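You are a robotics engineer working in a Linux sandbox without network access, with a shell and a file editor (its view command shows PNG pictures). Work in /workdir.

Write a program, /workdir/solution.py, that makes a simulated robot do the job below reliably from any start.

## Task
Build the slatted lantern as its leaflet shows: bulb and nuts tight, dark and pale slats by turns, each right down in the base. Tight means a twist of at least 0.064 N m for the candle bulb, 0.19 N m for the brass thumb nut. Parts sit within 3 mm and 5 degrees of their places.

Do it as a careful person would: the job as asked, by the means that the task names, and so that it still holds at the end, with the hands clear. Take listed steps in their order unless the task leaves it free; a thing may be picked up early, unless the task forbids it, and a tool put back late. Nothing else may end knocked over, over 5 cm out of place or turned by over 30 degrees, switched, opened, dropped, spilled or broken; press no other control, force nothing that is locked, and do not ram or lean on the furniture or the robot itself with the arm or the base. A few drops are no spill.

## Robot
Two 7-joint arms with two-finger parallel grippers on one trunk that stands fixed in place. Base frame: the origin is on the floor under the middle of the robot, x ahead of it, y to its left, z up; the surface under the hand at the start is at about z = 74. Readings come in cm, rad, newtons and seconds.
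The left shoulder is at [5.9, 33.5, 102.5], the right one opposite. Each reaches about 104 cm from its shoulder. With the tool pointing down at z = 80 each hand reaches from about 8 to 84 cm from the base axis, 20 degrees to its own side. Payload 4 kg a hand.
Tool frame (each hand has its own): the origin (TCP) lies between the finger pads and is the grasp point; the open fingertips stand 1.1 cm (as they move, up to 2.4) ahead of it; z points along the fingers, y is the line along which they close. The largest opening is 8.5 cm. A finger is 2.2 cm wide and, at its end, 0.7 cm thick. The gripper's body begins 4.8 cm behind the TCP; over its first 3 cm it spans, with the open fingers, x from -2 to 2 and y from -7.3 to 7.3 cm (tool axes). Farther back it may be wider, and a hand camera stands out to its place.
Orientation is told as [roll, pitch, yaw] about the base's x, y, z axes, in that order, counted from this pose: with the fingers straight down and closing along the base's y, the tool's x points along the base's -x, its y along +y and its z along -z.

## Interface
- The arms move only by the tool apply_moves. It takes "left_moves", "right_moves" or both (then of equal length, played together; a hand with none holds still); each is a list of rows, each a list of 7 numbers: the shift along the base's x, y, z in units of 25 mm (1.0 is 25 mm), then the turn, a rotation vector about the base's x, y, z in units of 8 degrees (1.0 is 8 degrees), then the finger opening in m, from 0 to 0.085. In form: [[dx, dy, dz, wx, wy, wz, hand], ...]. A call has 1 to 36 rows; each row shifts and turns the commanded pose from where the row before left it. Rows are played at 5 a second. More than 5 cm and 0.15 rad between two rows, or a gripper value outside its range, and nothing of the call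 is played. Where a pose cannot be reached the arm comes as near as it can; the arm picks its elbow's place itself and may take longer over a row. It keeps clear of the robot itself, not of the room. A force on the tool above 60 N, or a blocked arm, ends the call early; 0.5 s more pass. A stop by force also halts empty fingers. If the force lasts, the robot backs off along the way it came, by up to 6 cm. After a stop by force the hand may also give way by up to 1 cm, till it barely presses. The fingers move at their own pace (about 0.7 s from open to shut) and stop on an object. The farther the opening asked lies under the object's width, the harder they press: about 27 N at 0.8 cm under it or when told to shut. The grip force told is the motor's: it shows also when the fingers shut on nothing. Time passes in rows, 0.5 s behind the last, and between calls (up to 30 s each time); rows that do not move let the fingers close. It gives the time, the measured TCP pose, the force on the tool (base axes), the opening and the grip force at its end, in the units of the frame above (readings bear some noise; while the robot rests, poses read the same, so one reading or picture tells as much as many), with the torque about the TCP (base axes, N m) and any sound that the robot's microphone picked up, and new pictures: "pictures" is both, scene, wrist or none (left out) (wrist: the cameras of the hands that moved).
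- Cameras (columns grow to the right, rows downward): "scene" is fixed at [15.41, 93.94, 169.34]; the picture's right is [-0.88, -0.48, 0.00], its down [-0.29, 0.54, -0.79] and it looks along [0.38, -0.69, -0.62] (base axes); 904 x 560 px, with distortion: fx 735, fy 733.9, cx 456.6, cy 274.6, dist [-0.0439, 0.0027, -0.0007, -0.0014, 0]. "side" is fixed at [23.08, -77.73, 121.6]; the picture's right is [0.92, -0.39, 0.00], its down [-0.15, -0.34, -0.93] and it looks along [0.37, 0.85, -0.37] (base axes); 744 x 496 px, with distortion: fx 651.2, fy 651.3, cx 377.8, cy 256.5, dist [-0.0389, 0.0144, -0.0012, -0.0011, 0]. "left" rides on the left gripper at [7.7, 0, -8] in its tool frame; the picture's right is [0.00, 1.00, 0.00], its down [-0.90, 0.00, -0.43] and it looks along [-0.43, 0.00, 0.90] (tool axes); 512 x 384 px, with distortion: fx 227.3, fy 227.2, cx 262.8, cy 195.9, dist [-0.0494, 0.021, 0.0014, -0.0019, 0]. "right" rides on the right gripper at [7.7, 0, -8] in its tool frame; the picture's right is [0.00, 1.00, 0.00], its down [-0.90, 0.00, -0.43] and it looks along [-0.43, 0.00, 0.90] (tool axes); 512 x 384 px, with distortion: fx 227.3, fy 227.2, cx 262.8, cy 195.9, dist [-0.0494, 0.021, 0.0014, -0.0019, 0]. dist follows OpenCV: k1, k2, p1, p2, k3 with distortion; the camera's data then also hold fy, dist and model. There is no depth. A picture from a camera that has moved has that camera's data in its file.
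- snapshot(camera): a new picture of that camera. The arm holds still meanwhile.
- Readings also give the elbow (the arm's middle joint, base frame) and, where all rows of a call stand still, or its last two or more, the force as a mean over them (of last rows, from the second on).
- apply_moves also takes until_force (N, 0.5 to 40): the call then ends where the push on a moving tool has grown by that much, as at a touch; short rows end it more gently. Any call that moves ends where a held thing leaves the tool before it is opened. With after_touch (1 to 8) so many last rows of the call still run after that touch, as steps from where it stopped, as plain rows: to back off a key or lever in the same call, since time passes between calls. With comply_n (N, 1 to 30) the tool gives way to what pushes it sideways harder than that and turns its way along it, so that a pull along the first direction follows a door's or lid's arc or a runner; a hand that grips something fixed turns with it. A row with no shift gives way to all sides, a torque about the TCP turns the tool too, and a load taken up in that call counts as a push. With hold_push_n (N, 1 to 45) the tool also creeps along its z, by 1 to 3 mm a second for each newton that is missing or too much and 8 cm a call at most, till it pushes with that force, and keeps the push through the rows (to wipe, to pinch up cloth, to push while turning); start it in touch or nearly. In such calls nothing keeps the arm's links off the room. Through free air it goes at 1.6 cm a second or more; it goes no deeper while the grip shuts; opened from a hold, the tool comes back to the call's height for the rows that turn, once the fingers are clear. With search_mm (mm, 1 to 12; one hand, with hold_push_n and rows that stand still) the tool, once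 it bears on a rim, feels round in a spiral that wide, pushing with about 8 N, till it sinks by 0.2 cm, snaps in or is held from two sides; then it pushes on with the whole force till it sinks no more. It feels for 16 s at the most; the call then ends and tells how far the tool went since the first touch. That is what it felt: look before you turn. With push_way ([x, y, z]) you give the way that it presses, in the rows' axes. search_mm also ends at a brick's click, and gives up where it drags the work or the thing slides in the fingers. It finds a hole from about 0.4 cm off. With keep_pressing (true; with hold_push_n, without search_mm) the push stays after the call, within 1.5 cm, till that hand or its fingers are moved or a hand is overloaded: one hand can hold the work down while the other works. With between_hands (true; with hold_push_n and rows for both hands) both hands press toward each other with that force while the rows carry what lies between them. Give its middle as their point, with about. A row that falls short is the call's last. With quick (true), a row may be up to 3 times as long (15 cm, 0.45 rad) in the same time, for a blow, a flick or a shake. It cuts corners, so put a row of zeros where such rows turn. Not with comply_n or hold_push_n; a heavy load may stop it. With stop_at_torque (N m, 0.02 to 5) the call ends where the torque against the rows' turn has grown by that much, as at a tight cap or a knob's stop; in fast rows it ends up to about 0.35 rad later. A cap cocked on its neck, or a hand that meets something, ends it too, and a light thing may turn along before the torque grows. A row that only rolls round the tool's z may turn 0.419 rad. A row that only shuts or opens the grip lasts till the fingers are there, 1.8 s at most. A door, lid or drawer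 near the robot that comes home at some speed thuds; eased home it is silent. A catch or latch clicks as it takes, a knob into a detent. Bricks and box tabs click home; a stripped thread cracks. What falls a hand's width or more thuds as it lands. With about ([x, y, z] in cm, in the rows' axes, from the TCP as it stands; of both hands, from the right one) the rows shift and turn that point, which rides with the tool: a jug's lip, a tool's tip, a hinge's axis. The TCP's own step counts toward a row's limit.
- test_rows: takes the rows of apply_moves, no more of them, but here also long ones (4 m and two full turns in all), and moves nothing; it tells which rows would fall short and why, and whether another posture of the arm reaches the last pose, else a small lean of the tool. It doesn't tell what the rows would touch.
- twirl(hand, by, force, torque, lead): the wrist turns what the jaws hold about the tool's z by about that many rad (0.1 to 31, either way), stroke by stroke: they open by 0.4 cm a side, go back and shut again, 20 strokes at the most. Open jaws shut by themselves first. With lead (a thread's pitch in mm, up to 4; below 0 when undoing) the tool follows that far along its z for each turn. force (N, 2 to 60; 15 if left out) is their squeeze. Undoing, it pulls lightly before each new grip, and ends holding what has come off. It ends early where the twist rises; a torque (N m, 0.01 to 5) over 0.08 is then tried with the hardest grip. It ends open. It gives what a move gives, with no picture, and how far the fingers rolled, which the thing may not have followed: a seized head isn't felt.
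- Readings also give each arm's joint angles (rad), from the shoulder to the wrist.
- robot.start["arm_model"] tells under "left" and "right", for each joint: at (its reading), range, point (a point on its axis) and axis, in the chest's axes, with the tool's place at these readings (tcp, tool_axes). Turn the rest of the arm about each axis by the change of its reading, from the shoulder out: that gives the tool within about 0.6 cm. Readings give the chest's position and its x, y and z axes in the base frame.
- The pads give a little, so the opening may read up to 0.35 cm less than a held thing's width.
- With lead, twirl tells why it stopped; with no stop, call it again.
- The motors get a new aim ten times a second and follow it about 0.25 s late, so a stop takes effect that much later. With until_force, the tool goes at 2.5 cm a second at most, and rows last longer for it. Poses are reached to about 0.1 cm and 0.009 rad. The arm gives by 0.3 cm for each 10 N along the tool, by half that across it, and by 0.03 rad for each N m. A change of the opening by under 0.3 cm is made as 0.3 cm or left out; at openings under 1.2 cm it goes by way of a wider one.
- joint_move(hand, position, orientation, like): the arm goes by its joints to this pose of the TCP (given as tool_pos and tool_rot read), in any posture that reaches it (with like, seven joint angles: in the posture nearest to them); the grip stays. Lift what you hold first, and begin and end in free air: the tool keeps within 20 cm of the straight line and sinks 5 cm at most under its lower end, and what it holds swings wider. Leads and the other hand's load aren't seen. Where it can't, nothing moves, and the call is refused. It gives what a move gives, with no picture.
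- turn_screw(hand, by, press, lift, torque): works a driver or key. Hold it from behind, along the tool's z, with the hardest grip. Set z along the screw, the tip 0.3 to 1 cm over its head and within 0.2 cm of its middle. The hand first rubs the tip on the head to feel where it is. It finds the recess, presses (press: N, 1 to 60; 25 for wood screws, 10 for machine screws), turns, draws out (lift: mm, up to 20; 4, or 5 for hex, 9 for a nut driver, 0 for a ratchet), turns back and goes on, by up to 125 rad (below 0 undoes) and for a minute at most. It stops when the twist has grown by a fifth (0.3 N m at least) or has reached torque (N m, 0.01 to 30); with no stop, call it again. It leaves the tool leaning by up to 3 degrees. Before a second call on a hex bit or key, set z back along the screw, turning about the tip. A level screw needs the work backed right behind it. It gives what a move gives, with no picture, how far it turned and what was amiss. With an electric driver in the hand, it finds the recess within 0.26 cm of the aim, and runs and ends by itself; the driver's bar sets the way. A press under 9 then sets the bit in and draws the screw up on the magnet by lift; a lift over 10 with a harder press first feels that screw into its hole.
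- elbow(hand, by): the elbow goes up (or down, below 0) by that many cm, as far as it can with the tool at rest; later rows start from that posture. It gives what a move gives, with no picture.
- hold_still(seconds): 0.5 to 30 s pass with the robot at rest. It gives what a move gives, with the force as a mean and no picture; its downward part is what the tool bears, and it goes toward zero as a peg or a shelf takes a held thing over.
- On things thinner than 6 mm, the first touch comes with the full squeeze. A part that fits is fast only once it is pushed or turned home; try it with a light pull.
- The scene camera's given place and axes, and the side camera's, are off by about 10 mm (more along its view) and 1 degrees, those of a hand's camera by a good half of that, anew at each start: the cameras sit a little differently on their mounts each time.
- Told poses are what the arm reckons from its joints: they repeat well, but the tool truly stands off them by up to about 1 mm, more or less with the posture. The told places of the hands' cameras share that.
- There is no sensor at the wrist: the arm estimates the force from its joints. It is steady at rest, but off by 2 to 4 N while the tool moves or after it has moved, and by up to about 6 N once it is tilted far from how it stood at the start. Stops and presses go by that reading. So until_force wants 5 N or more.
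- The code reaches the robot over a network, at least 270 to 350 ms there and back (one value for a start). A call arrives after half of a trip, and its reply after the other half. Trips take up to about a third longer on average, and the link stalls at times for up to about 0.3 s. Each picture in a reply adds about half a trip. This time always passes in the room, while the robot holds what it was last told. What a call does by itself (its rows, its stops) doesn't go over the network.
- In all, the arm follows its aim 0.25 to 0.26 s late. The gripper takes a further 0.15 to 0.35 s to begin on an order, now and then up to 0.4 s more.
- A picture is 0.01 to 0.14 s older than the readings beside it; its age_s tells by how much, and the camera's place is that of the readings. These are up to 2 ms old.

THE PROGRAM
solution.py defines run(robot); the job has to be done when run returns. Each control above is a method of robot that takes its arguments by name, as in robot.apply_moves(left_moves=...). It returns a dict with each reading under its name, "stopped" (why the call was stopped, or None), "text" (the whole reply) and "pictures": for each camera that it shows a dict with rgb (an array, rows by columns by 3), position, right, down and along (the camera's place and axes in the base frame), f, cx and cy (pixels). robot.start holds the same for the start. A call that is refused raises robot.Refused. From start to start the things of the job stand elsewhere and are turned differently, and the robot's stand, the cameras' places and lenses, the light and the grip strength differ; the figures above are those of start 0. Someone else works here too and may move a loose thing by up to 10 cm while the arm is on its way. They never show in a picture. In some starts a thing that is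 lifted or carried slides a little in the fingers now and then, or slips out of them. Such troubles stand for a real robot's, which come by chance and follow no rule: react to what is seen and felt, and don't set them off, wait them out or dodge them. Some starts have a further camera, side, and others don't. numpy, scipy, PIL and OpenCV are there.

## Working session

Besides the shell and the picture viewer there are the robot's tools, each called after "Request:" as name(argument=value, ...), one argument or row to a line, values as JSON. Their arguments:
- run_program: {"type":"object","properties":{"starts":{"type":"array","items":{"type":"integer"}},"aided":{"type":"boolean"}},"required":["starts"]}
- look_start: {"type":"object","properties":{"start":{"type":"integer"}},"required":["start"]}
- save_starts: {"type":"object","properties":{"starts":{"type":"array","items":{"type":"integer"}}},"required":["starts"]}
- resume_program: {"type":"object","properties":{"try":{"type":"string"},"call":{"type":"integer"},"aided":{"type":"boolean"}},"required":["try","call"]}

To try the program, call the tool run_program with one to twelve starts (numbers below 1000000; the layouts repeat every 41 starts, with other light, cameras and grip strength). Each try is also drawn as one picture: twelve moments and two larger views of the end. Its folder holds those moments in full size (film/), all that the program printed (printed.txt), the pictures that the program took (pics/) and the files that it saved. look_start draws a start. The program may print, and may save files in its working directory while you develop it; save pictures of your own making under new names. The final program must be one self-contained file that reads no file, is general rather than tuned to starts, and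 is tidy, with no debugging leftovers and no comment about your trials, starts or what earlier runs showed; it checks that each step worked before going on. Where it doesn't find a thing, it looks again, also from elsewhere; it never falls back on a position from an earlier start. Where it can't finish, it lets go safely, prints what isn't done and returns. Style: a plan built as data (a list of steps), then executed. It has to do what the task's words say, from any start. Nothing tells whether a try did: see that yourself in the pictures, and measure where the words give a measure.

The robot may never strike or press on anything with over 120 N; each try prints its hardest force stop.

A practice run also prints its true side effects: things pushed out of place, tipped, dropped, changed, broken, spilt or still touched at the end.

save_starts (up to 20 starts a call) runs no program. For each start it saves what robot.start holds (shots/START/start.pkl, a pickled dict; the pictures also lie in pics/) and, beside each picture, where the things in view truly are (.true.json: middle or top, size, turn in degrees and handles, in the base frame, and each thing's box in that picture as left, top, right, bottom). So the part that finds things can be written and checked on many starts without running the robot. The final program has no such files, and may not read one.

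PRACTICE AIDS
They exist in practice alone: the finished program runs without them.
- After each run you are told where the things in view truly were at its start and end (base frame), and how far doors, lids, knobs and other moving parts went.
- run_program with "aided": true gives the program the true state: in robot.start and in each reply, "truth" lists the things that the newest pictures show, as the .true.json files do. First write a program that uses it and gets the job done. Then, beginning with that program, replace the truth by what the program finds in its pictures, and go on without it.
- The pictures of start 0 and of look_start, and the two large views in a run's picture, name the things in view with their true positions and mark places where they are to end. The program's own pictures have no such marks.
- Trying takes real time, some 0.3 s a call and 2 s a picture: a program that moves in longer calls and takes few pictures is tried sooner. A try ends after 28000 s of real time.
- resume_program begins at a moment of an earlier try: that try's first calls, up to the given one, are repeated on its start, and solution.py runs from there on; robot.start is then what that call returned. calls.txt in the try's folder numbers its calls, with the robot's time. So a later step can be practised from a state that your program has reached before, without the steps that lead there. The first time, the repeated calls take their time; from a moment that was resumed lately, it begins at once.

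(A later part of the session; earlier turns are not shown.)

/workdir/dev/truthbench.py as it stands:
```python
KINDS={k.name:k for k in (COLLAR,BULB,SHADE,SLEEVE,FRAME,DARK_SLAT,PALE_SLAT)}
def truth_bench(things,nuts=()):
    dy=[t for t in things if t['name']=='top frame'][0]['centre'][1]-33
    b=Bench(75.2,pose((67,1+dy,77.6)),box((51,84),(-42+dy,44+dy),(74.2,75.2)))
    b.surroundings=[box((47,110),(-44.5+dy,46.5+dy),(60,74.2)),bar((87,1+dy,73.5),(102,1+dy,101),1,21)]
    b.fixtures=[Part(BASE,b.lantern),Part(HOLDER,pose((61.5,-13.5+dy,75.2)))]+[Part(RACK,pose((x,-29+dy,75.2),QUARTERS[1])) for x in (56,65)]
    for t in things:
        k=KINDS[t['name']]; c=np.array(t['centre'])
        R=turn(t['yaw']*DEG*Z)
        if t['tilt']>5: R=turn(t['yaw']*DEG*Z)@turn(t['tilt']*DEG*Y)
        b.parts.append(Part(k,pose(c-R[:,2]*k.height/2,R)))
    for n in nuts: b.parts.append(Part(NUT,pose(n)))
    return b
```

```bash
cd /workdir/dev; cat src/g_cell.py src/h_steps.py src/i_run.py
```

```text
# ----------------------------------------------------------------------------------------------
# The robot at its bench: getting about with two arms, and looking
# ----------------------------------------------------------------------------------------------

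# The left hand's outlooks over the table: position, yaw, and lean ahead and outward in degrees.
OUTLOOKS = [((56, 44, 109), 0, (0, -20)), ((66, 30, 107), 75, (15, -12)), ((63, 38, 108), 150, (20, 0)),
            ((63, 15, 108), 180, (25, 0)), ((66, 6, 107), 100, (20, -25)), ((60, 2, 108), 30, (12, -10)),
            ((56, 24, 109), -25, (-8, 0))]
OUTLOOK_SHIFTS = [(0, 0, 0), (-5, 4, -1), (-3, -5, 1)]
VIEW_SLACK = (0.12, 0.12, 0.12, 0.004, 0.004, 0.004)
SEATED_SLACK = (0.08, 0.08, 0.03, 0.002, 0.002, 0.008)
HELD_SLACK = (0.1, 0.1, 0.12, 0.02, 0.05, 0.02)
SLIDES, SWINGS = grid(1.2, 0, 1.5, 0.1), grid(0, 20 * DEG, 0, 2.5 * DEG)


class Cell:
    """Both arms, and what they know about the bench."""

    def __init__(self, robot):
        self.robot, self.bench, self.surveys = robot, None, 0
        self.arms = Arm(robot, "left"), Arm(robot, "right")

    def other(self, arm):
        return self.arms[arm is self.arms[0]]

    def carrier(self):
        return next((arm for arm in self.arms if arm.held), None)

    # Getting about

    def way(self, arm, goal):
        return route(arm, goal, self.bench, self.other(arm))

    def move(self, arm, goal):
        path = self.way(arm, goal)
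        if path is None:
            raise Trouble(f"there is no free way for the {arm.side} hand")
        arm.go(path)

    def park(self, arm):
        goal = pose((45, arm.sign * 44, 103), facing(arm.sign * 30 * DEG, 0))
        if length(goal[:3, 3] - arm.tool[:3, 3]) > 1:
            self.move(arm, goal)

    def travel(self, arm, poses):
        """Takes a hand to the last of some poses; the other arm makes way for all of them."""
        other = self.other(arm)
        apart = arm.sign * (poses[-1] - other.tool)[1, 3] > -8 and room_between(arm, poses[::3] + poses[-1:], other, other.tool) > 2
        path = apart and self.way(arm, poses[-1])
        if path:
            arm.go(path)
        else:
            self.park(other)
            self.move(arm, poses[-1])

    def watch(self, worker, tools, held):
        """Sends the idle hand's camera to where it sees the work."""
        arm = self.other(worker)
        arm.grip = WIDEST
        lookout = best_lookout(arm, self.bench, worker, tools, held)
        if lookout is not None and lookout is not arm.tool:
            arm.go(self.way(arm, lookout))

    def move_both(self, paths):
        rows = [arm.rows(path) for arm, path in zip(self.arms, paths)]
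        count = max(map(len, rows))
        rows = [own + arm.rows([], count - len(own)) for arm, own in zip(self.arms, rows)]
        for first in range(0, count, 36):
            reply = self.robot.apply_moves(left_moves=rows[0][first:first + 36], right_moves=rows[1][first:first + 36])
            for arm in self.arms:
                arm.read(reply)
                arm.aim = arm.tool.copy()
            if reply["stopped"]:
                raise Trouble(f"the arms stopped: {reply['stopped']}")

    # Looking

    def look(self, arm):
        picture = self.robot.snapshot(camera=arm.side)["pictures"][arm.side]
        view = View(picture, arm.lens_error, arm.solids()[:FINGER_SOLIDS] + self.other(arm).solids())
        view.white = arm.white
        return view

    def survey(self, hints=()):
        """Sweeps both empty hands' cameras over the table and finds the loose parts; hints are parts that may be there."""
        shift, rigs = OUTLOOK_SHIFTS[self.surveys % len(OUTLOOK_SHIFTS)], ([], [])
        self.surveys += 1
        for arm in self.arms:
            arm.unwind()
        for outlooks in zip(OUTLOOKS, OUTLOOKS[::-1]):
            goals = []
            for arm, (position, yaw, (ahead, outward)) in zip(self.arms, outlooks):
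                axes = turn(DEG * np.cross((ahead, arm.sign * outward, 0), Z)) @ facing(arm.sign * yaw * DEG, 0)
                goals.append(arm.within_reach(pose(np.multiply(position, (1, arm.sign, 1)) + shift, axes)))
                arm.grip = WIDEST
            if self.bench and not rigs[0]:
                for arm, goal in zip(self.arms, goals):
                    self.travel(arm, [goal])
            else:
                self.move_both([arm.sweep(arm.tool, goal) or [] for arm, goal in zip(self.arms, goals)])
            for arm, rig in zip(self.arms, rigs):
                rig.append(self.look(arm))
        if self.bench is None:
            self.learn_cameras(rigs)
        take_stock(self.bench, rigs[0] + rigs[1], hints)

    def learn_cameras(self, rigs):
        for arm, rig in zip(self.arms, rigs):
            error = calibrate(rig)
            for view in rig:
                view.place = view.told @ error
            arm.white = mat_colour(rig, Bench.floor)
            for view in rig:
                view.white = arm.white
        self.bench = map_bench(rigs)
        for arm, rig in zip(self.arms, rigs):
            arm.lens_error = inverse(rig[0].told) @ rig[0].place

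    def sight(self, part, arms, slack, pivot, shifts, swings=((0, 0, 0),)):
        """Measures where a part is against the things that stand firm, and tells how well it was seen."""
        bench, views = self.bench, [self.look(arm) for arm in arms]
        body = refit(Body(part.kind, part.place, views, bench.things(part), slack, pivot), shifts, swings)
        marks = [mark for mark in bench.fixtures + bench.fitted(COLLAR, SLEEVE, FRAME) if mark is not part and len(views) > 1
                 and (mark.kind is not RACK or length(mark.middle() - part.middle()) < 20)]
        part.place = body.place
        bodies = [Body(mark.kind, mark.seat, views, bench.things(mark), FIXED if mark.kind is BASE else SEATED_SLACK) for mark in marks]
        if bodies:
            fit([body, *bodies], [([view], VIEW_SLACK) for view in views])
        for thing, fitted in zip([part, *marks], [body, *bodies]):
            thing.place = fitted.place
        return body

    def sight_held(self, arm, both=True):
        """Measures how a part sits in the hand, and tells how far its foot was from where it was thought."""
        part = arm.held.part
        thought = part.place = arm.load()
        self.sight(part, self.arms if both else [arm], HELD_SLACK, arm.tool, SLIDES, SWINGS * (2.5 if arm.held.interim and not both else 1))
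        arm.held.offset = inverse(arm.tool) @ part.place
        return length(part.place[:3, 3] - thought[:3, 3])


# ----------------------------------------------------------------------------------------------
# Taking, placing and tightening
# ----------------------------------------------------------------------------------------------

SQUEEZE = 0.9                               # how far under a part's width the fingers are sent
NUT_TWIST, BULB_TWIST = 0.23, 0.1           # N m; a margin above what counts as tight
NUT_PITCH, NUT_SQUEEZE = 0.08, 26.0         # with this squeeze the pads slip on a nut before its thread is harmed
HOME = {NUT: 0.18, SLEEVE: 0.7, DARK_SLAT: 0.7, PALE_SLAT: 0.7}     # from this high a part settles by itself
RESTING_SLACK = (0.15, 0.15, 0.03, 0.01, 0.01, 0.01)
BULB_TRAVEL, NUT_TRAVEL = 0.9, 0.46         # from the thread's start to tight


@dataclass
class Seat:
    """Where a kind of part is to rest."""
    kind: Kind
    place: np.ndarray                       # in the lantern's frame
    gate: float                             # the height above it at which the part is lined up
    guide: Kind = None                      # what it goes into, where that has some play

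    def goal(self, bench):
        place = bench.lantern @ self.place
        guide = min(bench.all(self.guide), key=lambda part: length(part.middle() - place[:3, 3]), default=None)
        if guide is None:
            return place
        mouth = np.array([*place[:2, 3], guide.middle()[2]])
        shift = (carry(guide.place @ inverse(guide.seat), mouth) - mouth) * (1, 1, 0)
        if guide.kind is FRAME:
            return turned(place, np.cross(Z, shift) / FRAME_TOP, carry(place, 1.5 * Z))
        return shifted(place, shift)

    def occupant(self, bench):
        foot = self.goal(bench)[:3, 3]
        return next((part for part in bench.all(self.kind) if length(part.place[:3, 3] - foot) < 1.2 and tilt(part.place) < 15 * DEG), None)


def come_down(arm, path, level):
    """Follows a column from the hand's height down to a level."""
    arm.go([p for p in path[::-1] if level - 0.01 < p[2, 3] < arm.tool[2, 3] + 0.5])


def reach_in(arm, tool, name):
    """The last few centimetres of an open hand's way, ready to stop at a touch."""
    if arm.nudge(tool, 1.0, until_force=12):
        raise Trouble(f"the {arm.side} hand met something at the {name}")
    if np.abs(arm.tool[:3, 3] - tool[:3, 3]).max() > 0.1:
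        arm.nudge(tool)


def close_in(cell, arm, held, tool, opening):
    """Brings the open hand down round a loose part, and keeps an eye on the part on the way."""
    part, rise = held.part, rise_needed(tool, cell.bench.ceiling())
    near = tool[2, 3] + rise_needed(tool, carry(part.place, part.kind.skin())[:, 2].max() + 0.8)
    arm.grip = opening
    cell.travel(arm, column(arm, tool, 2.0, rise))
    for _ in range(2 if arm.tool[2, 3] > near + 6 else 1):
        body = cell.sight(part, [arm], RESTING_SLACK, None, grid(1.5, 1.5, 0, 0.15), grid(0, 0, 18 * DEG * (tilt(part.place) > 0.5), 6 * DEG))
        if body.seen > 0.3 and not body.is_there():
            raise Trouble(f"the {part.kind.name} is not where it was")
        tool = twin(part.kind, part.place, tool @ held.offset) @ inverse(held.offset)
        come_down(arm, column(arm, tool, 2.0, rise), near)
    reach_in(arm, tool, part.kind.name)


def take_hold(arm, held):
    """Shuts the fingers on a part."""
    part = held.part
    arm.set_grip(held.width - SQUEEZE)
    if not arm.grips_something(held.width):
        raise Trouble(f"the {arm.side} hand did not get hold of the {part.kind.name}")
    offset = inverse(arm.tool) @ twin(part.kind, part.place, arm.tool @ held.offset)
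    arm.held = replace(held, offset=pose((offset[0, 3], held.offset[1, 3], offset[2, 3]), held.offset[:3, :3]))


def let_go(arm):
    if arm.squeeze > 3:
        arm.set_grip(arm.opening + RELEASE_PLAY)
    arm.held = None


def pick(cell, transfer):
    arm, held = transfer.arm, transfer.held
    close_in(cell, arm, held, transfer.pick, transfer.opening)
    take_hold(arm, held)
    arm.go(column(arm, arm.tool, draw_out(cell.bench, held.part), rise_needed(arm.tool, cell.bench.ceiling(), arm.held))[1:])


def hand_over(cell, choice, interim):
    """Passes the held part to the other hand, which takes it with one of some grips; tells whether there was a way."""
    giver = cell.carrier()
    taker, part = cell.other(giver), giver.held.part
    for _ in range(3):
        meeting = best_handover(giver, taker, cell.bench, choice)
        if meeting is None:
            return False
        given, taken, held = meeting
        cell.travel(giver, [given])
        if cell.sight_held(giver, both=False) < 0.7:
            break
    taker.grip, leaving = held.width + RELEASE_PLAY, taker
    cell.move(taker, taken @ pose(-APPROACH * Z))
    try:
        for distance in 4.0, 2.5:
            cell.sight_held(giver)
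            taken = twin(part.kind, part.place, taken @ held.offset) @ inverse(held.offset)
            taker.go([taken @ pose(-distance * Z)])
        reach_in(taker, taken, part.kind.name)
        take_hold(taker, replace(held, interim=interim))
        leaving = giver
    finally:
        let_go(leaving)
        leaving.go([leaving.tool @ pose(-APPROACH * Z)])
    cell.park(giver)
    return True


def regrip(cell, seat):
    """Gets the held part a step nearer to a grip with which it can go into its seat."""
    part, taker = cell.carrier().held.part, cell.other(cell.carrier())
    final = placing_grips(taker, cell.bench, part, seat.goal(cell.bench), seat.gate)
    if part.kind is NUT or not (hand_over(cell, final, False) or hand_over(cell, grips(part.kind, (90, -90, 180)), True)):
        put_away(cell)
        raise Trouble(f"the {part.kind.name} could not be put in its place as it was held")


def steer(arm, goal):
    """Brings the held part's foot over a pose, and its axes onto it, by the arm's readings."""
    kind = arm.held.part.kind
    least = max(0.35 * DEG, 0.06 / np.ptp(kind.skin(), axis=0).max())
    for count in range(5):
        place = arm.load()
        swing = turn_vector(twin(kind, goal, place)[:3, :3] @ place[:3, :3].T)
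        swing *= (np.abs(swing) > least) & (count < 2)
        if not swing.any() and (np.abs(goal[:3, 3] - place[:3, 3]) < (0.06, 0.06, 0.2)).all():
            return
        why = arm.nudge(pose(goal[:3, 3], turn(swing) @ place[:3, :3]) @ inverse(arm.held.offset))
        if why:
            raise Trouble(f"the {arm.side} arm stopped: {why}")


def lower(arm, goal, force):
    """Lowers the held part till it bears, gently at first; tells how far it is short of a pose."""
    way = goal[:3, 2] if tilt(goal) < 3 * DEG else Z
    depth = arm.load()[2, 3] - goal[2, 3] + 0.3
    steps = np.concatenate([np.arange(0.25, min(depth, 1.2), 0.25), np.arange(1.5, depth, 0.55), [depth]])
    arm.follow([shifted(arm.aim, -step * way) for step in steps], until_force=force)
    if not arm.grips_something(arm.held.width):
        raise Trouble(f"the {arm.held.part.kind.name} slipped out of the {arm.side} hand")
    return arm.load()[2, 3] - goal[2, 3]


def above(goal, height):
    return shifted(goal, height * (goal[:3, 2] if tilt(goal) < 3 * DEG else Z))


def bring_over(cell, seat):
    """Carries the held part to the gate above its seat, and tells in which hand."""
    bench = cell.bench
    for _ in range(7):
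        arm = cell.carrier()
        held = arm.held
        tool = None if held.interim else best_column(arm, bench, held, seat.goal(bench), seat.gate, held.width + RELEASE_PLAY, leeway=0.13)[1]
        if tool is None:
            regrip(cell, seat)
            continue
        path = column(arm, tool, seat.gate, rise_needed(tool, bench.ceiling(), held))
        cell.travel(arm, path)
        if cell.sight_held(arm, both=False) < 0.6:
            low = [p for p in path if p[2, 3] - tool[2, 3] < seat.gate + 0.01]
            cell.watch(arm, low, held)
            come_down(arm, path, low[-1][2, 3])
            return arm
    raise Trouble(f"the {seat.kind.name} does not sit still in the hand")


def insert(cell, arm, seat):
    """Lines the held part up by sight and lowers it till it is home; where it catches, it is eased and tried again."""
    bench = cell.bench
    for _ in range(3):
        cell.sight_held(arm)
        goal = above(seat.goal(bench), seat.gate)
        miss = length(goal[:2, 3] - arm.load()[:2, 3])
        steer(arm, goal)
        if miss < 0.3:
            break
    asides, searches = [(0, 0), (0.12, 0), (-0.12, 0), (0, 0.12), (0, -0.12), (0, 0)], 0
    for count in range(9):
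        lower(arm, seat.goal(bench), 11 if count else 8)
        cell.sight_held(arm)
        short = arm.load()[2, 3] - seat.goal(bench)[2, 3]
        if short < HOME.get(seat.kind, 0.35):
            return
        entered = short < seat.gate - 0.8 and seat.kind not in SLATS
        if searches < min(3, 1 + count // 2 if entered else (count + 1) // 2) and not (seat.kind in SLATS and short > 3):
            searches += 1
            arm.follow([], rest=2, hold_push_n=10, search_mm=4, push_way=[0, 0, -1])
            arm.aim = arm.tool.copy()
        elif asides:
            steer(arm, shifted(above(seat.goal(bench), min(short + 0.6, seat.gate)), (*asides.pop(0), 0)))
    raise Trouble(f"the {seat.kind.name} does not go into its place")


def withdraw(cell, arm):
    """Lets go of what the hand holds, and rises."""
    let_go(arm)
    arm.go(column(arm, arm.tool, 2.0, rise_needed(arm.tool, cell.bench.ceiling()))[1:])


def settled(part, goal):
    """Tells whether a part rests at a pose, and if so takes it as fitted there."""
    goal = twin(part.kind, goal, part.place)
    near = length(part.middle() - carry(goal, part.kind.height / 2 * Z)) < 0.28 and gap_between(goal, part.place)[1] < 4.5 * DEG
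    part.seat = goal if near else None
    return near


def confirm(cell, part, goal):
    """Looks whether a part rests at a pose."""
    part.place, part.seat = twin(part.kind, goal, part.place), None
    body = cell.sight(part, cell.arms, (0.15, 0.15, 0.3, 0.02, 0.02, 0.02), None, grid(0, 0, 2.0, 0.1))
    if not (body.is_there() and settled(part, goal)):
        raise Trouble(f"the {part.kind.name} is not seen in its place")


def free_spots(bench, part):
    """The roomiest spots on the mat, one on each side of the base."""
    spots = grid(9, 26, 0, 1.0) + (*bench.lantern[:2, 3], bench.floor + 1) - 4 * X
    room = openness(bench, spots, part)
    return [spots[np.argmax(np.where(side * (spots[:, 1] - bench.lantern[1, 3]) > 0, room, -9))] * (1, 1, 0) for side in (-1, 1)]


def stopovers(bench, part):
    """Seats at which a part may be set down to be taken anew, the upright ones first."""
    kind = part.kind
    if kind is BULB:
        places = [(holder.place @ pose(0.3 * Z), HOLDER) for holder in bench.all(HOLDER)]
    elif kind in SLATS:
        places = [(rack.place @ slot, RACK) for rack in bench.all(RACK) for slot in RACK_SLOTS]
    else:
        places = []
    for tilts in ((0,),) * (not places) + ((98 if kind is BULB else 90,),):
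        poses = list(resting_poses(kind, bench.floor, tilts))
        places += [(shifted(place, spot), None) for spot in free_spots(bench, part) for place in poses[::len(poses) // 8 + 1]]
    others = [other for other in bench.parts if other is not part]
    return [Seat(kind, inverse(bench.lantern) @ place, 4.0 if guide else 1.5, guide)
            for place, guide in places if not collides(Part(kind, place), others)]


def set_down(cell, seat):
    arm = bring_over(cell, seat)
    insert(cell, arm, seat)
    withdraw(cell, arm)


def put_away(cell, _=None):
    """Sets down what a hand holds."""
    arm = cell.carrier()
    if arm:
        arm.held.interim, opening = False, arm.held.width + RELEASE_PLAY
        for stop in stopovers(cell.bench, arm.held.part):
            if best_column(arm, cell.bench, arm.held, stop.goal(cell.bench), stop.gate, opening)[1] is not None:
                return set_down(cell, stop)
        raise Trouble(f"there is no place to set the {arm.held.part.kind.name} down")


def fetch(cell, seat):
    """Takes up a loose part for a seat; one that has gone astray comes first."""
    bench, goal = cell.bench, seat.goal(cell.bench)
    for _ in range(4):
        parts = bench.loose(seat.kind)
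        if not parts:
            raise Trouble(f"no {seat.kind.name} is in sight")
        astray = [part for part in parts if bench.surrounds(part) or tilt(part.place) > 10 * DEG and part.kind is not NUT]
        for group in [[part] for part in astray] + [parts] * (len(parts) > len(astray)):
            transfer = best_transfer(cell.arms, bench, group, goal, seat.gate, grips(seat.kind))
            if transfer is None and seat.kind is not NUT:
                handicaps = {arm: 0 if placing_grips(cell.other(arm), bench, group[0], goal, seat.gate) else 1 for arm in cell.arms}
                transfer = best_pick(handicaps, bench, group[0])
            if transfer:
                return pick(cell, transfer)
        if not (seat.kind is NUT and restage(cell, parts[0])):
            shove(cell, parts[0])
    raise Trouble(f"no {seat.kind.name} can be taken to its place")


def restage(cell, part):
    """Sets a part upright on the mat, or else on its side; tells whether there was a way."""
    bench = cell.bench
    for stop in stopovers(bench, part):
        transfer = best_transfer(cell.arms, bench, [part], stop.goal(bench), stop.gate, makeshift_grips(part.kind))
        if transfer:
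            pick(cell, transfer)
            set_down(cell, stop)
            return True
    return False


def shove(cell, part):
    """Pushes a part that no grip gets at into the open, and looks where it came to lie."""
    arm, path = best_shove(cell.arms, cell.bench, part)
    if arm is None:
        raise Trouble(f"the {part.kind.name} cannot be taken as it lies")
    arm.grip = 0.0
    way_down = column(arm, path[0], 1.0, rise_needed(path[0], cell.bench.ceiling()))
    cell.travel(arm, path[::6] + way_down)
    come_down(arm, way_down, cell.bench.floor + 7)
    reach_in(arm, path[0], part.kind.name)
    arm.follow(path[1:], until_force=9)
    arm.go([shifted(arm.tool, -0.5 * unit((path[-1] - path[0])[:3, 3]))])
    arm.go(column(arm, arm.tool, 1.0, rise_needed(arm.tool, cell.bench.ceiling()))[1:])
    cell.survey()


def mount(cell, seat):
    """Puts a part into its seat. The bulb stays in the hand, to be screwed in."""
    if not cell.carrier():
        part = seat.occupant(cell.bench)
        if part and settled(part, seat.goal(cell.bench)):
            return
        fetch(cell, seat)
    arm = bring_over(cell, seat)
    part = arm.held.part
    insert(cell, arm, seat)
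    if seat.kind is not BULB:
        withdraw(cell, arm)
        confirm(cell, part, seat.goal(cell.bench))


def screw_bulb(cell, seat):
    bench, hold = cell.bench, BULB.holds[0]
    arm, bulb = cell.carrier(), bench.all(BULB)[0]
    held = Hold(bulb, inverse(grip_pose(BULB, hold, 0)), hold[2])
    if arm is None or angle_between(arm.tool[:3, 2], -Z) > 3 * DEG or length(arm.tool[:2, 3] - bench.lantern[:2, 3]) > 0.25:
        if arm:
            withdraw(cell, arm)
        options = [(*best_column(arm, bench, held, seat.goal(bench), 2.0, hold[2] + 1.8), arm) for arm in cell.arms]
        _, tool, arm = min(options, key=lambda option: option[0])
        if tool is None:
            raise Trouble("the bulb is out of reach")
        close_in(cell, arm, held, tool, hold[2] + 1.8)
    arm.held, firm = None, False
    for _ in range(5):
        arm.read(cell.robot.twirl(hand=arm.side, by=24, force=15, torque=BULB_TWIST, lead=2.8))
        firm = "torque asked for" in arm.reply["text"] and arm.reply["fingers rolled"] < 1.0
        if firm:
            break
    arm.aim, arm.grip = arm.tool.copy(), arm.opening
    withdraw(cell, arm)
    confirm(cell, bulb, above(seat.goal(bench), -BULB_TRAVEL))
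    if not firm:
        raise Trouble("the bulb does not get tight")


def screw_nut(cell, seat):
    """Runs a nut down stroke by stroke till the pads ride over its corners, and then measures its twist."""
    bench, width = cell.bench, NUT.holds[0][2]
    nut, goal = seat.occupant(bench), above(seat.goal(bench), -NUT_TRAVEL)
    if nut is None:
        mount(cell, seat)
        nut = seat.occupant(bench)
    seen, nut.place = nut.place, above(goal, 0.2)
    arm, stroke = best_stroke(cell.arms, bench, nut)
    nut.place = seen
    if arm is None:
        raise Trouble("the nut is out of reach")
    arm.grip = width + RELEASE_PLAY
    path = column(arm, stroke[0], 2.0, rise_needed(stroke[0], bench.ceiling()))
    cell.travel(arm, path + stroke[::2] + path[-1:])
    come_down(arm, path, stroke[0][2, 3] + 2.0)
    reach_in(arm, stroke[0], NUT.name)
    stroke = [shifted(p, arm.aim[:3, 3] - stroke[0][:3, 3] - NUT_PITCH * k / 24 * Z) for k, p in enumerate(stroke)]
    span, bite = (len(stroke) - 1) / 24, SQUEEZE
    free_turns = (seen[2, 3] - goal[2, 3] - 0.15) / NUT_PITCH

    def turn_back():
        at = np.argmin([gap_between(p, arm.tool)[1] for p in stroke])
        arm.grip = width + RELEASE_PLAY
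        arm.follow([arm.aim] + stroke[at::-1], quick=True)

    for turns in np.arange(span, 13, span):
        arm.grip, widths = width - bite, []
        for leg in [stroke] if turns < free_turns else [stroke[:-2], stroke[-2:-1], stroke[-1:]]:
            why = arm.follow(leg, quick=True)
            widths.append(arm.opening)
            if why:
                break
        if not arm.grips_something(width):
            raise Trouble("the nut is not between the fingers")
        bite = np.clip(bite * math.sqrt(NUT_SQUEEZE / max(arm.squeeze, 1)), 0.5, 1.3)
        turn_back()
        if why or np.ptp(widths) > 0.06:
            if is_tight(arm, nut, stroke, width - bite):
                withdraw(cell, arm)
                return confirm(cell, nut, goal)
            turn_back()
    raise Trouble("the nut does not get tight")


def is_tight(arm, nut, stroke, grip):
    """Turns a nut on in small steps and lets go after each; the drop in the felt twist is what the nut bore."""
    def twist():
        return (arm.torque + np.cross((arm.tool[:3, 3] - nut.middle()) / 100, arm.force))[2]

    for tool in [p for a, b in zip(stroke[:3], stroke[1:]) for p in line(a, b, 1, 8 * DEG)]:
        arm.grip = grip
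        arm.follow([arm.aim, tool])
        borne = twist()
        arm.set_grip(NUT.holds[0][2] + RELEASE_PLAY)
        if borne - twist() > NUT_TWIST:
            return True
    return False


# ----------------------------------------------------------------------------------------------
# The plan, in the leaflet's order, and its execution
# ----------------------------------------------------------------------------------------------

ATTEMPTS = 8


@dataclass
class Step:
    title: str
    action: callable
    seat: Seat = None


def find_parts(cell, _):
    if cell.bench is None:
        cell.survey()
    missing = [kind.name for kind, count in KIT.items() if len(cell.bench.all(kind)) < count]
    if missing and cell.surveys < 2:
        raise Trouble(f"not found: {', '.join(missing)}")


def clear_hands(cell, _):
    for arm in cell.arms:
        cell.park(arm)


def make_plan():
    corners = {"far left": (1, 1), "far right": (1, -1), "near left": (-1, 1), "near right": (-1, -1)}
    sides = {"far": QUARTERS[0], "left": QUARTERS[1], "right": QUARTERS[3], "near": QUARTERS[2]}
    socket = Seat(BULB, pose(2.0 * Z), 1.6)
    nuts = {name: Seat(NUT, pose((*PITCH * np.array(way), FRAME_TOP + NUT_TRAVEL)), 0.85) for name, way in corners.items()}
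    plan = [Step("find the parts", find_parts),
            Step("collar over the socket", mount, Seat(COLLAR, pose(), 3.6)),
            Step("bulb into the socket", mount, socket),
            Step("screw the bulb tight", screw_bulb, socket),
            Step("shade into the collar", mount, Seat(SHADE, pose(0.25 * Z), 10.2, COLLAR))]
    plan += [Step(f"sleeve onto the {name} rod", mount, Seat(SLEEVE, pose((*PITCH * np.array(way), 0)), ROD_TIP + 0.5))
             for name, way in corners.items()]
    plan += [Step("frame onto the rods", mount, Seat(FRAME, pose(FRAME_FOOT * Z), 2.4))]
    for name, seat in nuts.items():
        plan += [Step(f"nut onto the {name} rod", mount, seat), Step(f"screw the {name} nut tight", screw_nut, seat)]
    plan += [Step(f"{kind.name} into the {name} side", mount, Seat(kind, pose(axes=axes) @ pose((PITCH, y, -1.5), QUARTERS[1]), 16.1, FRAME))
             for kind, y in ((DARK_SLAT, -1.9), (PALE_SLAT, 1.9)) for name, axes in sides.items()]
    return plan + [Step("hands clear", clear_hands)]


def recover(cell, seat):
    """Gets the hands into free air after a step went wrong, and takes stock anew."""
    for arm in cell.arms if cell.bench else ():
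        if arm.held and arm.grips_something(arm.held.width):
            arm.go(column(arm, arm.tool, 2.0, rise_needed(arm.tool, cell.bench.ceiling(), arm.held))[1:])
        else:
            withdraw(cell, arm)
    if cell.carrier():
        cell.park(cell.other(cell.carrier()))
    else:
        cell.survey([Part(seat.kind, seat.goal(cell.bench))] if seat else ())


def carry_out(cell, step):
    """Tries a step a few times; tells whether it worked."""
    for attempt in range(ATTEMPTS):
        try:
            if attempt:
                recover(cell, step.seat)
            step.action(cell, step.seat)
            return True
        except (Trouble, cell.robot.Refused) as trouble:
            print(f"{step.title}: {trouble}")
    return False


def run(robot):
    cell, plan = Cell(robot), make_plan()
    for number, step in enumerate(plan):
        if not carry_out(cell, step):
            if cell.bench:
                carry_out(cell, Step("let go", put_away))
                carry_out(cell, plan[-1])
            print("Not done:", "; ".join(left.title for left in plan[number:]))
            return
    print("The lantern is built.")
```

```bash
cd /workdir/dev; cat dbg.py stub.py; cat off.py; cat t13.py
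```

```text
# ---- development harness ----
import sys, time, pickle, traceback, io
np.set_printoptions(precision=2, suppress=True, linewidth=220)
RESUME = globals().get('RESUME')          # (folder, step number)
STOP_AT = globals().get('STOP_AT', 99)
def desc(T):
    s, y = swing_and_yaw(T[:3, :3]); return f'{T[:3,3].round(2)} yaw {y/DEG:.0f} lean {length(s)/DEG:.0f}'
def pdesc(T):
    return f'{T[:3,3].round(2)} ax {(np.arcsin(np.clip(T[:2,2],-1,1))/DEG).round(1)} tilt {tilt(T)/DEG:.1f} hd {heading(T)/DEG:.1f}'
def extra(rep):
    return ' | '.join(l for l in rep['text'].split('\n') if l and not l.startswith(('left_', 'right_', 'time', 'chest', 'left joints', 'right joints', 'picture')))
class Proxy:
    def __init__(s, robot, n=0):
        s.r = robot; s.n = n; s.start = robot.start; s.Refused = robot.Refused; s.t = robot.start.get('time', 0); s.f = open('moves.txt', 'w', buffering=1); s.pics = 0; s.truth = None
    def __getattr__(s, name):
        fn = getattr(s.r, name)
        def call(**kw):
            s.n += 1; rep = fn(**kw); s.t = rep.get('time', s.t)
            if rep.get('truth'): s.truth = rep['truth']
            if name == 'snapshot':
                s.pics += 1; print(s.n, 'snap', kw['camera'], s.pics, file=s.f); return rep
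            sides = [x for x in ('left', 'right') if kw.get(x + '_moves') or kw.get('hand') == x] or ['left', 'right']
            for x in sides:
                T = pose(rep[x + '_tool_pos'], Rotation.from_euler('xyz', rep[x + '_tool_rot']).as_matrix() @ DOWN)
                print(s.n, f't={s.t}', name, x[0], len(kw.get(x + '_moves') or ()), {k: v for k, v in kw.items() if 'moves' not in k} or '', desc(T), 'f', rep[x + '_contact_force'], 'tq', rep[x + '_torque'],
                      'op', rep[x + '_opening'], 'sq', rep[x + '_finger_force'], 'q', np.array(rep[x + '_joint angles']), extra(rep)[:260], file=s.f)
            if name == 'twirl': print('    twirl', s.n, extra(rep), [k for k in rep if not k.startswith(('left', 'right'))])
            if 'sound' in rep['text'] or 'thud' in rep['text'] or 'crack' in rep['text']: print('    SOUND', s.n, extra(rep)[:200])
            return rep
        return call
KINDS_ = {k.name: k for k in [*KIT, BASE, RACK, HOLDER, FINGERS]}
class Pk(pickle.Pickler):
    def persistent_id(s, o):
        return ('kind', o.name) if isinstance(o, Kind) else ('robot', 0) if isinstance(o, Proxy) else None
    def reducer_override(s, o):
        if type(o) in (Cell, Arm, Bench, Part, Hold, Solid):
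            return dict, ([('__cls', type(o).__name__)],), None, None, iter([(k, v) for k, v in o.__dict__.items() if k != 'reply'])
        return NotImplemented
def load_cell(f, robot):
    class U(pickle.Unpickler):
        def persistent_load(s, p): return KINDS_[p[1]] if p[0] == 'kind' else robot
    seen = {}
    def mk(o):
        if isinstance(o, dict) and '__cls' in o:
            if id(o) not in seen:
                c = globals()[o['__cls']]; x = seen[id(o)] = c.__new__(c)
                x.__dict__.update({k: mk(v) for k, v in o.items() if k != '__cls'})
            return seen[id(o)]
        return type(o)(mk(v) for v in o) if type(o) in (list, tuple) else o
    raw = U(open(f, 'rb')).load()
    return mk(raw)
def wrapf(name, post=None, pre=None, owner=None):
    old = getattr(owner, name) if owner else globals()[name]
    def new(*a, **k):
        st = pre(*a, **k) if pre else None
        t0 = time.process_time(); r = old(*a, **k)
        if post: post(r, st, time.process_time() - t0, *a, **k)
        return r
    setattr(owner, name, new) if owner else globals().__setitem__(name, new)
SIGHTS = [0]
def pre_sight(cell, part, arms, *a, **k):
    SIGHTS[0] += 1
    Pk(open(f'sight_{cell.robot.n:03d}.pkl', 'wb')).dump(dict(cell=cell, part=part, arms=[x.side for x in arms], args=a, kw=k, pic=cell.robot.pics))
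    return part.place.copy()
def post_sight(body, was, dt, cell, part, arms, *a, **k):
    d = part.place[:3, 3] - was[:3, 3]
    print(f'    sight {cell.robot.n} {"".join(x.side[0] for x in arms)} {part.kind.name}: {pdesc(part.place)} moved {d} {gap_between(was, part.place)[1]/DEG:.1f}deg merit {body.merit():.2f} agr {body.agreement:.2f} seen {body.seen:.2f} cpu {dt:.1f}',
          *[f'| {g.kind.name} off {(g.place[:3,3]-g.seat[:3,3])} {wrap(heading(g.place)-heading(g.seat))/DEG:.1f}' for g in cell.bench.fitted(FRAME, COLLAR) if g is not part and len(arms) > 1 and (g.kind is FRAME) == (part.kind in (NUT, *SLATS))])
wrapf('sight', post_sight, pre_sight, Cell)
def post_survey(r, st, dt, cell, *a):
    print(f'    survey cpu {dt:.0f} lantern {pdesc(cell.bench.lantern)}')
    for p in cell.bench.parts + cell.bench.fixtures[1:]:
        if (p.seat is None or p.kind is HOLDER) and (p.kind not in (SLEEVE, *SLATS) or cell.surveys > 1): print(f'      {p.kind.name} {pdesc(p.place)} {p.merit:.2f}')
def pre_stock(bench, views, hints=()):
    P = CELL[0].robot; Pk(open(f'stock_{P.n:04d}.pkl', 'wb')).dump(dict(cell=CELL[0], hints=list(hints), pic=P.pics, places=[v.place for v in views], screens=[v.screens for v in views]))
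CELL = [None]
wrapf('survey', post_survey, lambda cell, *a: CELL.__setitem__(0, cell), Cell)
wrapf('take_stock', None, pre_stock)
wrapf('pick', None, lambda cell, tr: print('    pick', cell.robot.n, tr.arm.side, desc(tr.pick), 'held', desc(inverse(tr.held.offset)), 'open', tr.opening, 'cost %.2f' % tr.cost))
wrapf('lower', lambda r, st, dt, arm, goal, force: print(f'    lower {arm.robot.n} short {r:.2f} miss {(arm.load()[:2,3]-goal[:2,3])} f {arm.force} op {arm.opening} {"TOUCH" if arm.reply["stopped"] else ""}'))
wrapf('steer', lambda r, n, dt, arm, goal: print(f'    steer {arm.robot.n} x{arm.robot.n-n} miss {arm.load()[:3,3]-goal[:3,3]} ax {(arm.load()[:2,2]-goal[:2,2])/DEG} tool {desc(arm.tool)}'), lambda arm, goal: arm.robot.n)
wrapf('is_tight', lambda r, n, dt, arm, *a: print(f'    is_tight {n}-{arm.robot.n} ->', r), lambda arm, *a: arm.robot.n)
wrapf('best_handover', lambda r, st, dt, g, t, b, c: print('    meet', g.robot.n, g.side, len(c), r and f'{desc(r[0])} | take {desc(r[1])} | grip {desc(inverse(r[2].offset))} {r[2].width}', f'cpu {dt:.1f}'))
wrapf('best_shove', lambda r, st, dt, *a: print('    shove', r[0] and (r[0].side, desc(r[1][0]), (r[1][-1] - r[1][0])[:3, 3]), f'cpu {dt:.1f}'))
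wrapf('best_stroke', lambda r, st, dt, *a: print('    stroke', r[0] and r[0].side, len(r[1]) - 1, r[1] and desc(r[1][0]), f'cpu {dt:.1f}'))
wrapf('watch', lambda r, st, dt, cell, worker, *a: print('    watch', cell.robot.n, desc(cell.other(worker).tool), f'cpu {dt:.1f}'), None, Cell)
wrapf('recover', None, lambda cell, seat: print('  RECOVER', cell.robot.n))
_carry_out = carry_out
def carry_out(cell, step):
    n = cell.number = getattr(cell, 'number', -1) + 1
    if n >= STOP_AT: raise SystemExit
    Pk(open(f'state_{n:02d}.pkl', 'wb')).dump(cell)
    print(f'STEP {n} call {cell.robot.n} t={cell.robot.t} real {time.time()-T0:.0f}: {step.title}')
    return _carry_out(cell, step)
_run, _Cell, _make_plan = run, Cell, make_plan
def run(robot):
    global T0, Cell, make_plan
    T0 = time.time(); out = sys.stdout; sys.stdout = open('log.txt', 'w', buffering=1); p = Proxy(robot)
    if RESUME:
        cell = load_cell(f'/workdir/runs/{RESUME[0]}/state_{RESUME[1]:02d}.pkl', p); cell.number = RESUME[1] - 1; p.n = RESUME[2]
        for a in cell.arms: a.reply = robot.start
        Cell = lambda r: cell; make_plan = lambda: _make_plan()[RESUME[1]:]
    try: _run(p)
    except SystemExit: print('stopped early')
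    except Exception: traceback.print_exc(file=sys.stdout)
    print(f'END call {p.n} t={p.t} real {time.time()-T0:.0f} pics {p.pics}')
    sys.stdout.close(); sys.stdout = out
    L = open('log.txt').read().split('\n')
    print('\n'.join(l[:160] for l in L if l and not l.startswith((' ', 'STEP')))[-1200:])
# kinematic dry run of the plan on saved surveys
exec(open("off.py").read())
import types,copy
class Refused(Exception): pass
class Fake:
    Refused=Refused
    def __init__(s,start):
        s.start=start; s.t=0; s.calls=0; s.pics=0; s.strokes=0
    def bind(s,cell):
        s.cell=cell; s.T={a.side:a.tool.copy() for a in cell.arms}; s.op={a.side:8.5 for a in cell.arms}; s.sq={a.side:0 for a in cell.arms}; s.q={a.side:a.joints[6] for a in cell.arms}
    def reply(s,stopped=None,text=''):
        r={'stopped':stopped,'text':text,'time':s.t,'fingers rolled':0.1}; s.calls+=1; s.t+=0.85
        for a in s.cell.arms:
            T=s.T[a.side]; j=np.zeros(7); j[6]=min(s.q[a.side],3.05)
            for k,v in dict(tool_pos=T[:3,3],tool_rot=Rotation.from_matrix(T[:3,:3]@DOWN).as_euler('xyz'),contact_force=[0,0,0],torque=[0,0,0],opening=s.op[a.side],finger_force=s.sq[a.side],elbow=a.elbow_for(T)).items(): r[f'{a.side}_{k}']=v
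            r[f'{a.side}_joint angles']=j
        return r
    def apply_moves(s,left_moves=None,right_moves=None,**o):
        for a,rows in zip(s.cell.arms,(left_moves,right_moves)):
            if rows is None: continue
            assert 1<=len(rows)<=36
            for r in rows:
                T=s.T[a.side]; d=np.array(r[:3])*2.5; w=np.array(r[3:6])*8*DEG
                rolls=length(d)<0.01 and length(np.cross(w,T[:3,2]))<1e-4
                assert length(d)<=5.001 and length(w)<=(0.45 if 'quick' in o else 0.1501),(d,w)
                T=s.T[a.side]=pose(T[:3,3]+d,turn(w)@T[:3,:3]); s.t+=max(0.2,length(w)/1.1,length(d)/2.5 if 'until_force' in o else 0)/(2 if left_moves and right_moves else 1)
                s.q[a.side]+=wrap(a.wrist_joints(T)[1]-s.q[a.side])
                if a.stretch(T)>73.3 or not -3.1<s.q[a.side]<3.55: print('   !! reach',a.side,desc(T),round(a.stretch(T),1),round(s.q[a.side],2))
                g=r[6]*100
                if length(d)+length(w)==0 and g<s.op[a.side]-0.3 and not s.sq[a.side]: s.op[a.side]=g+SQUEEZE if g>0 else 0.5; s.sq[a.side]=20; s.t+=1
                elif not s.sq[a.side] or g>s.op[a.side]: s.op[a.side]=g; s.sq[a.side]=0
                b=s.cell.other(a)
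                if s.cell.bench and not MEET[0] and rb(a,[T],b,s.T[b.side])<0.5: print('   !! arms close',a.side,desc(T),desc(s.T[b.side]))
        if 'quick' in o and (left_moves or right_moves)[0][6]<0.024:
            s.strokes+=sum(length(np.array(r[3:6]))*8*DEG for r in (left_moves or right_moves))
            s.op['left' if left_moves else 'right']=2.4
            if s.strokes>36: s.strokes=0; return s.reply('torque')
        return s.reply()
    def hold_still(s,seconds): s.t+=seconds; return s.reply()
    def twirl(s,hand,**o): s.t+=90; s.sq[hand]=0; s.op[hand]=4.3; return s.reply('x','torque asked for')
rb=room_between
def sight(self,part,arms,*a,**k):
    self.robot.pics+=len(arms); self.robot.t+=0.5*len(arms)
    if self.carrier() and part is self.carrier().held.part and len(arms)>1 and VERB: print('      sight',[desc(a.tool) for a in arms])
    return types.SimpleNamespace(merit=lambda:0.8,seen=1,is_there=lambda:True)
Cell.sight=sight
is_tight=lambda *a:True
VERB=False
KINDS.update({k.name:k for k in (NUT,RACK,HOLDER,BASE)})
def bench_of(run):
    tb=truth_bench(truth_of_run(run)); lan,parts=pickle.load(open(f'cache/{run}.pkl','rb'))
    b=Bench(lan[2,3]-2.4,lan,tb.mat.at(pose((0,0,lan[2,3]-77.6)))); (near,right,_),(far,left,_)=b.mat.extent()
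    b.surroundings=[box((near - 4.5, far + 30), (right - 3, left + 3), (0, b.floor - MAT_THICKNESS)),bar((far + 3.3, 0, b.floor - 1.5), (far + 18.3, 0, b.floor + 26), 1, 70)]
    for n,p in parts:
        k=KINDS[n]
        if k in KIT: b.parts.append(Part(k,p)); b.surroundings+=[s.at(p) for s in k.stand]
        else: b.fixtures.append(Part(k,p,seat=p))
    return b
_pick=pick
def pick(cell,tr):
    print('    pick',tr.arm.side,desc(tr.pick),'held',desc(inverse(tr.held.offset)),'open',tr.opening,'cost %.2f'%tr.cost); _pick(cell,tr)
_ins=insert
def insert(cell,arm,seat):
    _ins(cell,arm,seat); print('    put ',desc(arm.tool),'| watch',desc(cell.other(arm).tool))
    arm.held.part.place=seat.goal(cell.bench)
MEET=[0]
_ho=hand_over
def hand_over(cell,choice,interim):
    MEET[0]=1; t=time.time(); r=_ho(cell,choice,interim); MEET[0]=0; print('    handover',r,len(choice),'cpu %.1f'%(time.time()-t)); return r
_bh=best_handover
def best_handover(g,t,b,c):
    r=_bh(g,t,b,c)
    if r: print('    meet',g.side,desc(r[0]),'| take',desc(r[1]),'| grip',desc(inverse(r[2].offset)),r[2].width)
    return r
_bs=best_stroke
def best_stroke(*a):
    arm,st=_bs(*a); print('    stroke',arm and arm.side,len(st)-1,st and desc(st[0])); return arm,st
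_bsh=best_shove
def best_shove(arms,b,part):
    arm,path=_bsh(arms,b,part); print('    shove',arm and (arm.side,desc(path[0]),(path[-1]-path[0])[:3,3]))
    if arm: d=(path[-1]-path[0])[:3,3]; part.after=shifted(part.place,d-1.3*unit(d))
    return arm,path
def survey(self,hints=()):
    for p in self.bench.parts:
        if hasattr(p,'after'): p.place=p.after; del p.after
    for a in self.arms: a.set_grip(8.5)
Cell.survey=survey
def dry(run,skip_bulb=False,only=None):
    s=int(run.split('start')[1]); r=Fake(pickle.load(open(f'/workdir/shots/{s%41%40}/start.pkl','rb'))); cell=Cell(r); r.bind(cell); cell.bench=bench_of(run); cell.surveys=2
    if skip_bulb: cell.bench.all(BULB)[0].place=cell.bench.all(HOLDER)[0].place@pose(.3*Z)
    print('=====',run,cell.bench.lantern[:3,3])
    for st in make_plan()[1:only]:
        t0=time.time(); t1=r.t; print(' ',st.title)
        try: st.action(cell,st.seat)
        except Trouble as e: print('  TROUBLE',e); return
        print(f'      cpu {time.time()-t0:.1f} sim {r.t-t1:.0f}',flush=True)
    print('TOTAL',round(r.t),r.calls,r.pics)
if __name__=='__main__':
    for run in RUNS:
        if run.split('start')[1] in sys.argv[1:]: dry(run,'skip' in sys.argv,4 if 'bulb' in sys.argv else None)
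import pickle,sys,json,glob,time,os
for f in sorted(glob.glob('/workdir/dev/src/[a-z]_*.py')): exec(compile(open(f).read(),f,'exec'))
exec(open('/workdir/dev/truthbench.py').read())
from PIL import Image, ImageDraw
np.set_printoptions(precision=2,suppress=True,linewidth=200)
def things(s):
    th={}
    for f in glob.glob(f'/workdir/shots/{s%41}/pics/*.true.json'):
        for t in json.load(open(f))['things']: th[(t['name'],tuple(t['centre']))]=t
    return list(th.values())
def loadview(f,lens=np.eye(4),opening=8.5):
    f=f.replace('.png',''); d=json.load(open(f+'.json')); d['rgb']=np.array(Image.open(f+'.png').convert('RGB'))
    v=View(d,lens); v.name=f; v.opening=opening; rescreen(v); return v
def rescreen(v):
    tool=v.told@inverse(CAMERA_MOUNT); v.screens=[s.at(tool) for s,_ in hand_solids(v.opening)[:14]]
def survey(run):
    out=[];L={}
    for side in ('left','right'):
        V=[loadview(f) for f in sorted(glob.glob(f'/workdir/runs/{run}/pics/*_{side}.png'))[1:8]]
        c=f'/workdir/dev/cache/{run}_{side}.npy'
        if os.path.exists(c): e=np.load(c); e=e if e.ndim==2 else pose(e[:3],turn(e[3:]))
        else: e=calibrate(V); np.save(c,e)
        for v in V: v.place=v.told@e
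        for v in V: v.side=side
        out+=V;L[side]=e
    return out,L
def overlay(view,items,zoom=4,pad=12,solids=(),size=None):
    P=[]
    for kind,place in items:
        t=Trace(kind,place,view,solids)
        if len(t.points): P.append(t.laid(place)[1])
    if not P: return None
    P=np.vstack(P); lo=np.floor(P.min(0)-pad).astype(int); hi=np.ceil(P.max(0)+pad).astype(int)
    if size: zoom=size/(hi-lo).max()
    im=Image.fromarray(view.rgb).crop((*lo,*hi)); im=im.resize((int(im.width*zoom),int(im.height*zoom)),Image.BICUBIC); d=ImageDraw.Draw(im)
    for p in (P-lo+0.5)*zoom: d.rectangle([p[0]-.6,p[1]-.6,p[0]+.6,p[1]+.6],fill=(255,0,0))
    return im
def sheet(ims,out,cols):
    ims=[i for i in ims if i is not None]
    w=max(i.width for i in ims);h=max(i.height for i in ims)
    W=Image.new('RGB',(cols*w,((len(ims)+cols-1)//cols)*h))
    for k,i in enumerate(ims):W.paste(i,((k%cols)*w,(k//cols)*h))
    W.save('/workdir/v/'+out)
def desc(T):
    s,y=swing_and_yaw(T[:3,:3]); return f'{T[:3,3].round(1)} yaw {y/DEG:.0f} lean {length(s)/DEG:.0f}'
RUNS=[f'006_start{s}' for s in (0,6,19,22)]+[f'013_start{s}' for s in (42,43,48,51,52,54,62,66,74,76,80,81)]
def truth_of_run(run):
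    return things(int(run.split('start')[1]))
T81=[('brass collar',(51.7,32.1,75.9),0,0),('opal shade',(67.2,20.1,80.7),0,0),('candle bulb',(65.7,-14.3,77.0),71,98)]
_things=things
def things(s):
    if s%41!=40: return _things(s)
    return [t for t in _things(4) if t['name'] not in [n for n,*_ in T81]]+[dict(name=n,centre=list(c),yaw=y,tilt=t) for n,c,y,t in T81]
def survey2(run):
    V,L=survey(run)
    for W in (V[:7],V[7:]):
        m=mat_colour(W,75)
        for v in W: v.white=m
    return V,L

def vec(T): return np.r_[T[:3,3],turn_vector(T[:3,:3])/DEG]
def survey3(run):
    V,L=survey2(run); M=np.load(f'/workdir/dev/cache/{run}_true.npy')
    for k,v in enumerate(V): v.place=v.told@M[k//7]
    return V
def agree(kind,place,views,solids,reach=3,sig=1.3):
    a=w=0
    for t in traces(kind,place,views,solids):
        _,px,n=t.laid(place); o,s=t.match(px,n,reach); a+=(t.weight*s*np.exp(-(o/sig)**2)).sum(); w+=t.weight.sum()
    return a/(w+1e-6)
def csearch(f,p,steps,rounds=3):
    p=dict(p); best=f(p)
    for r in range(rounds):
        for k in steps:
            for d in (1,-1):
                while True:
                    q=dict(p); q[k]+=d*steps[k]/2**r; v=f(q)
                    if v>best: best,p=v,q
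                    else: break
        print({k:round(float(v),3) for k,v in p.items()},round(best,3),flush=True)
    return p
from off import *
TR=pickle.load(open('cache/bulbs.pkl','rb'))
for run in [r for r in RUNS if r.split('start')[1] in sys.argv[1:]]:
    V,L=survey2(run); tb=truth_bench(truth_of_run(run)); T0=time.time(); tb.loose(BULB)[0].place=TR[run]
    b=map_bench([V[:7],V[7:]]); T1=time.time(); take_stock(b,V); print(run,'%.0f %.0f s'%(T1-T0,time.time()-T1),end=' ')
    off=b.lantern[:3,3]-tb.lantern[:3,3]; last=None
    for q in b.fixtures+b.parts:
        k=q.kind; mid=q.middle(); T=[t for t in tb.parts+tb.fixtures if t.kind is k]
        t=min(T,key=lambda t:length(mid-t.middle())) if T else None; e=length(mid-t.middle()-off) if T else 9
        if k in (HOLDER,BULB,NUT) or q.merit<.5 or e>.3: print(('' if k is last else k.name[-6:]+':')+f'{q.merit*100:.0f}',f'e{e*10:.1f}' if e<1 else ','.join(f'{v:.1f}' for v in mid-(0,tb.lantern[1,3]-1,0)),f't{tilt(q.place)/DEG:.0f}' if tilt(q.place)>2.5*DEG else '',end=';'); last=k
    print('' if len(b.parts)==20 and len(b.fixtures)==4 else 'MISSING',flush=True)
    pickle.dump((b.lantern,[(p.kind.name,p.place) for p in b.parts+b.fixtures]),open(f'cache/{run}.pkl','wb'))
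```

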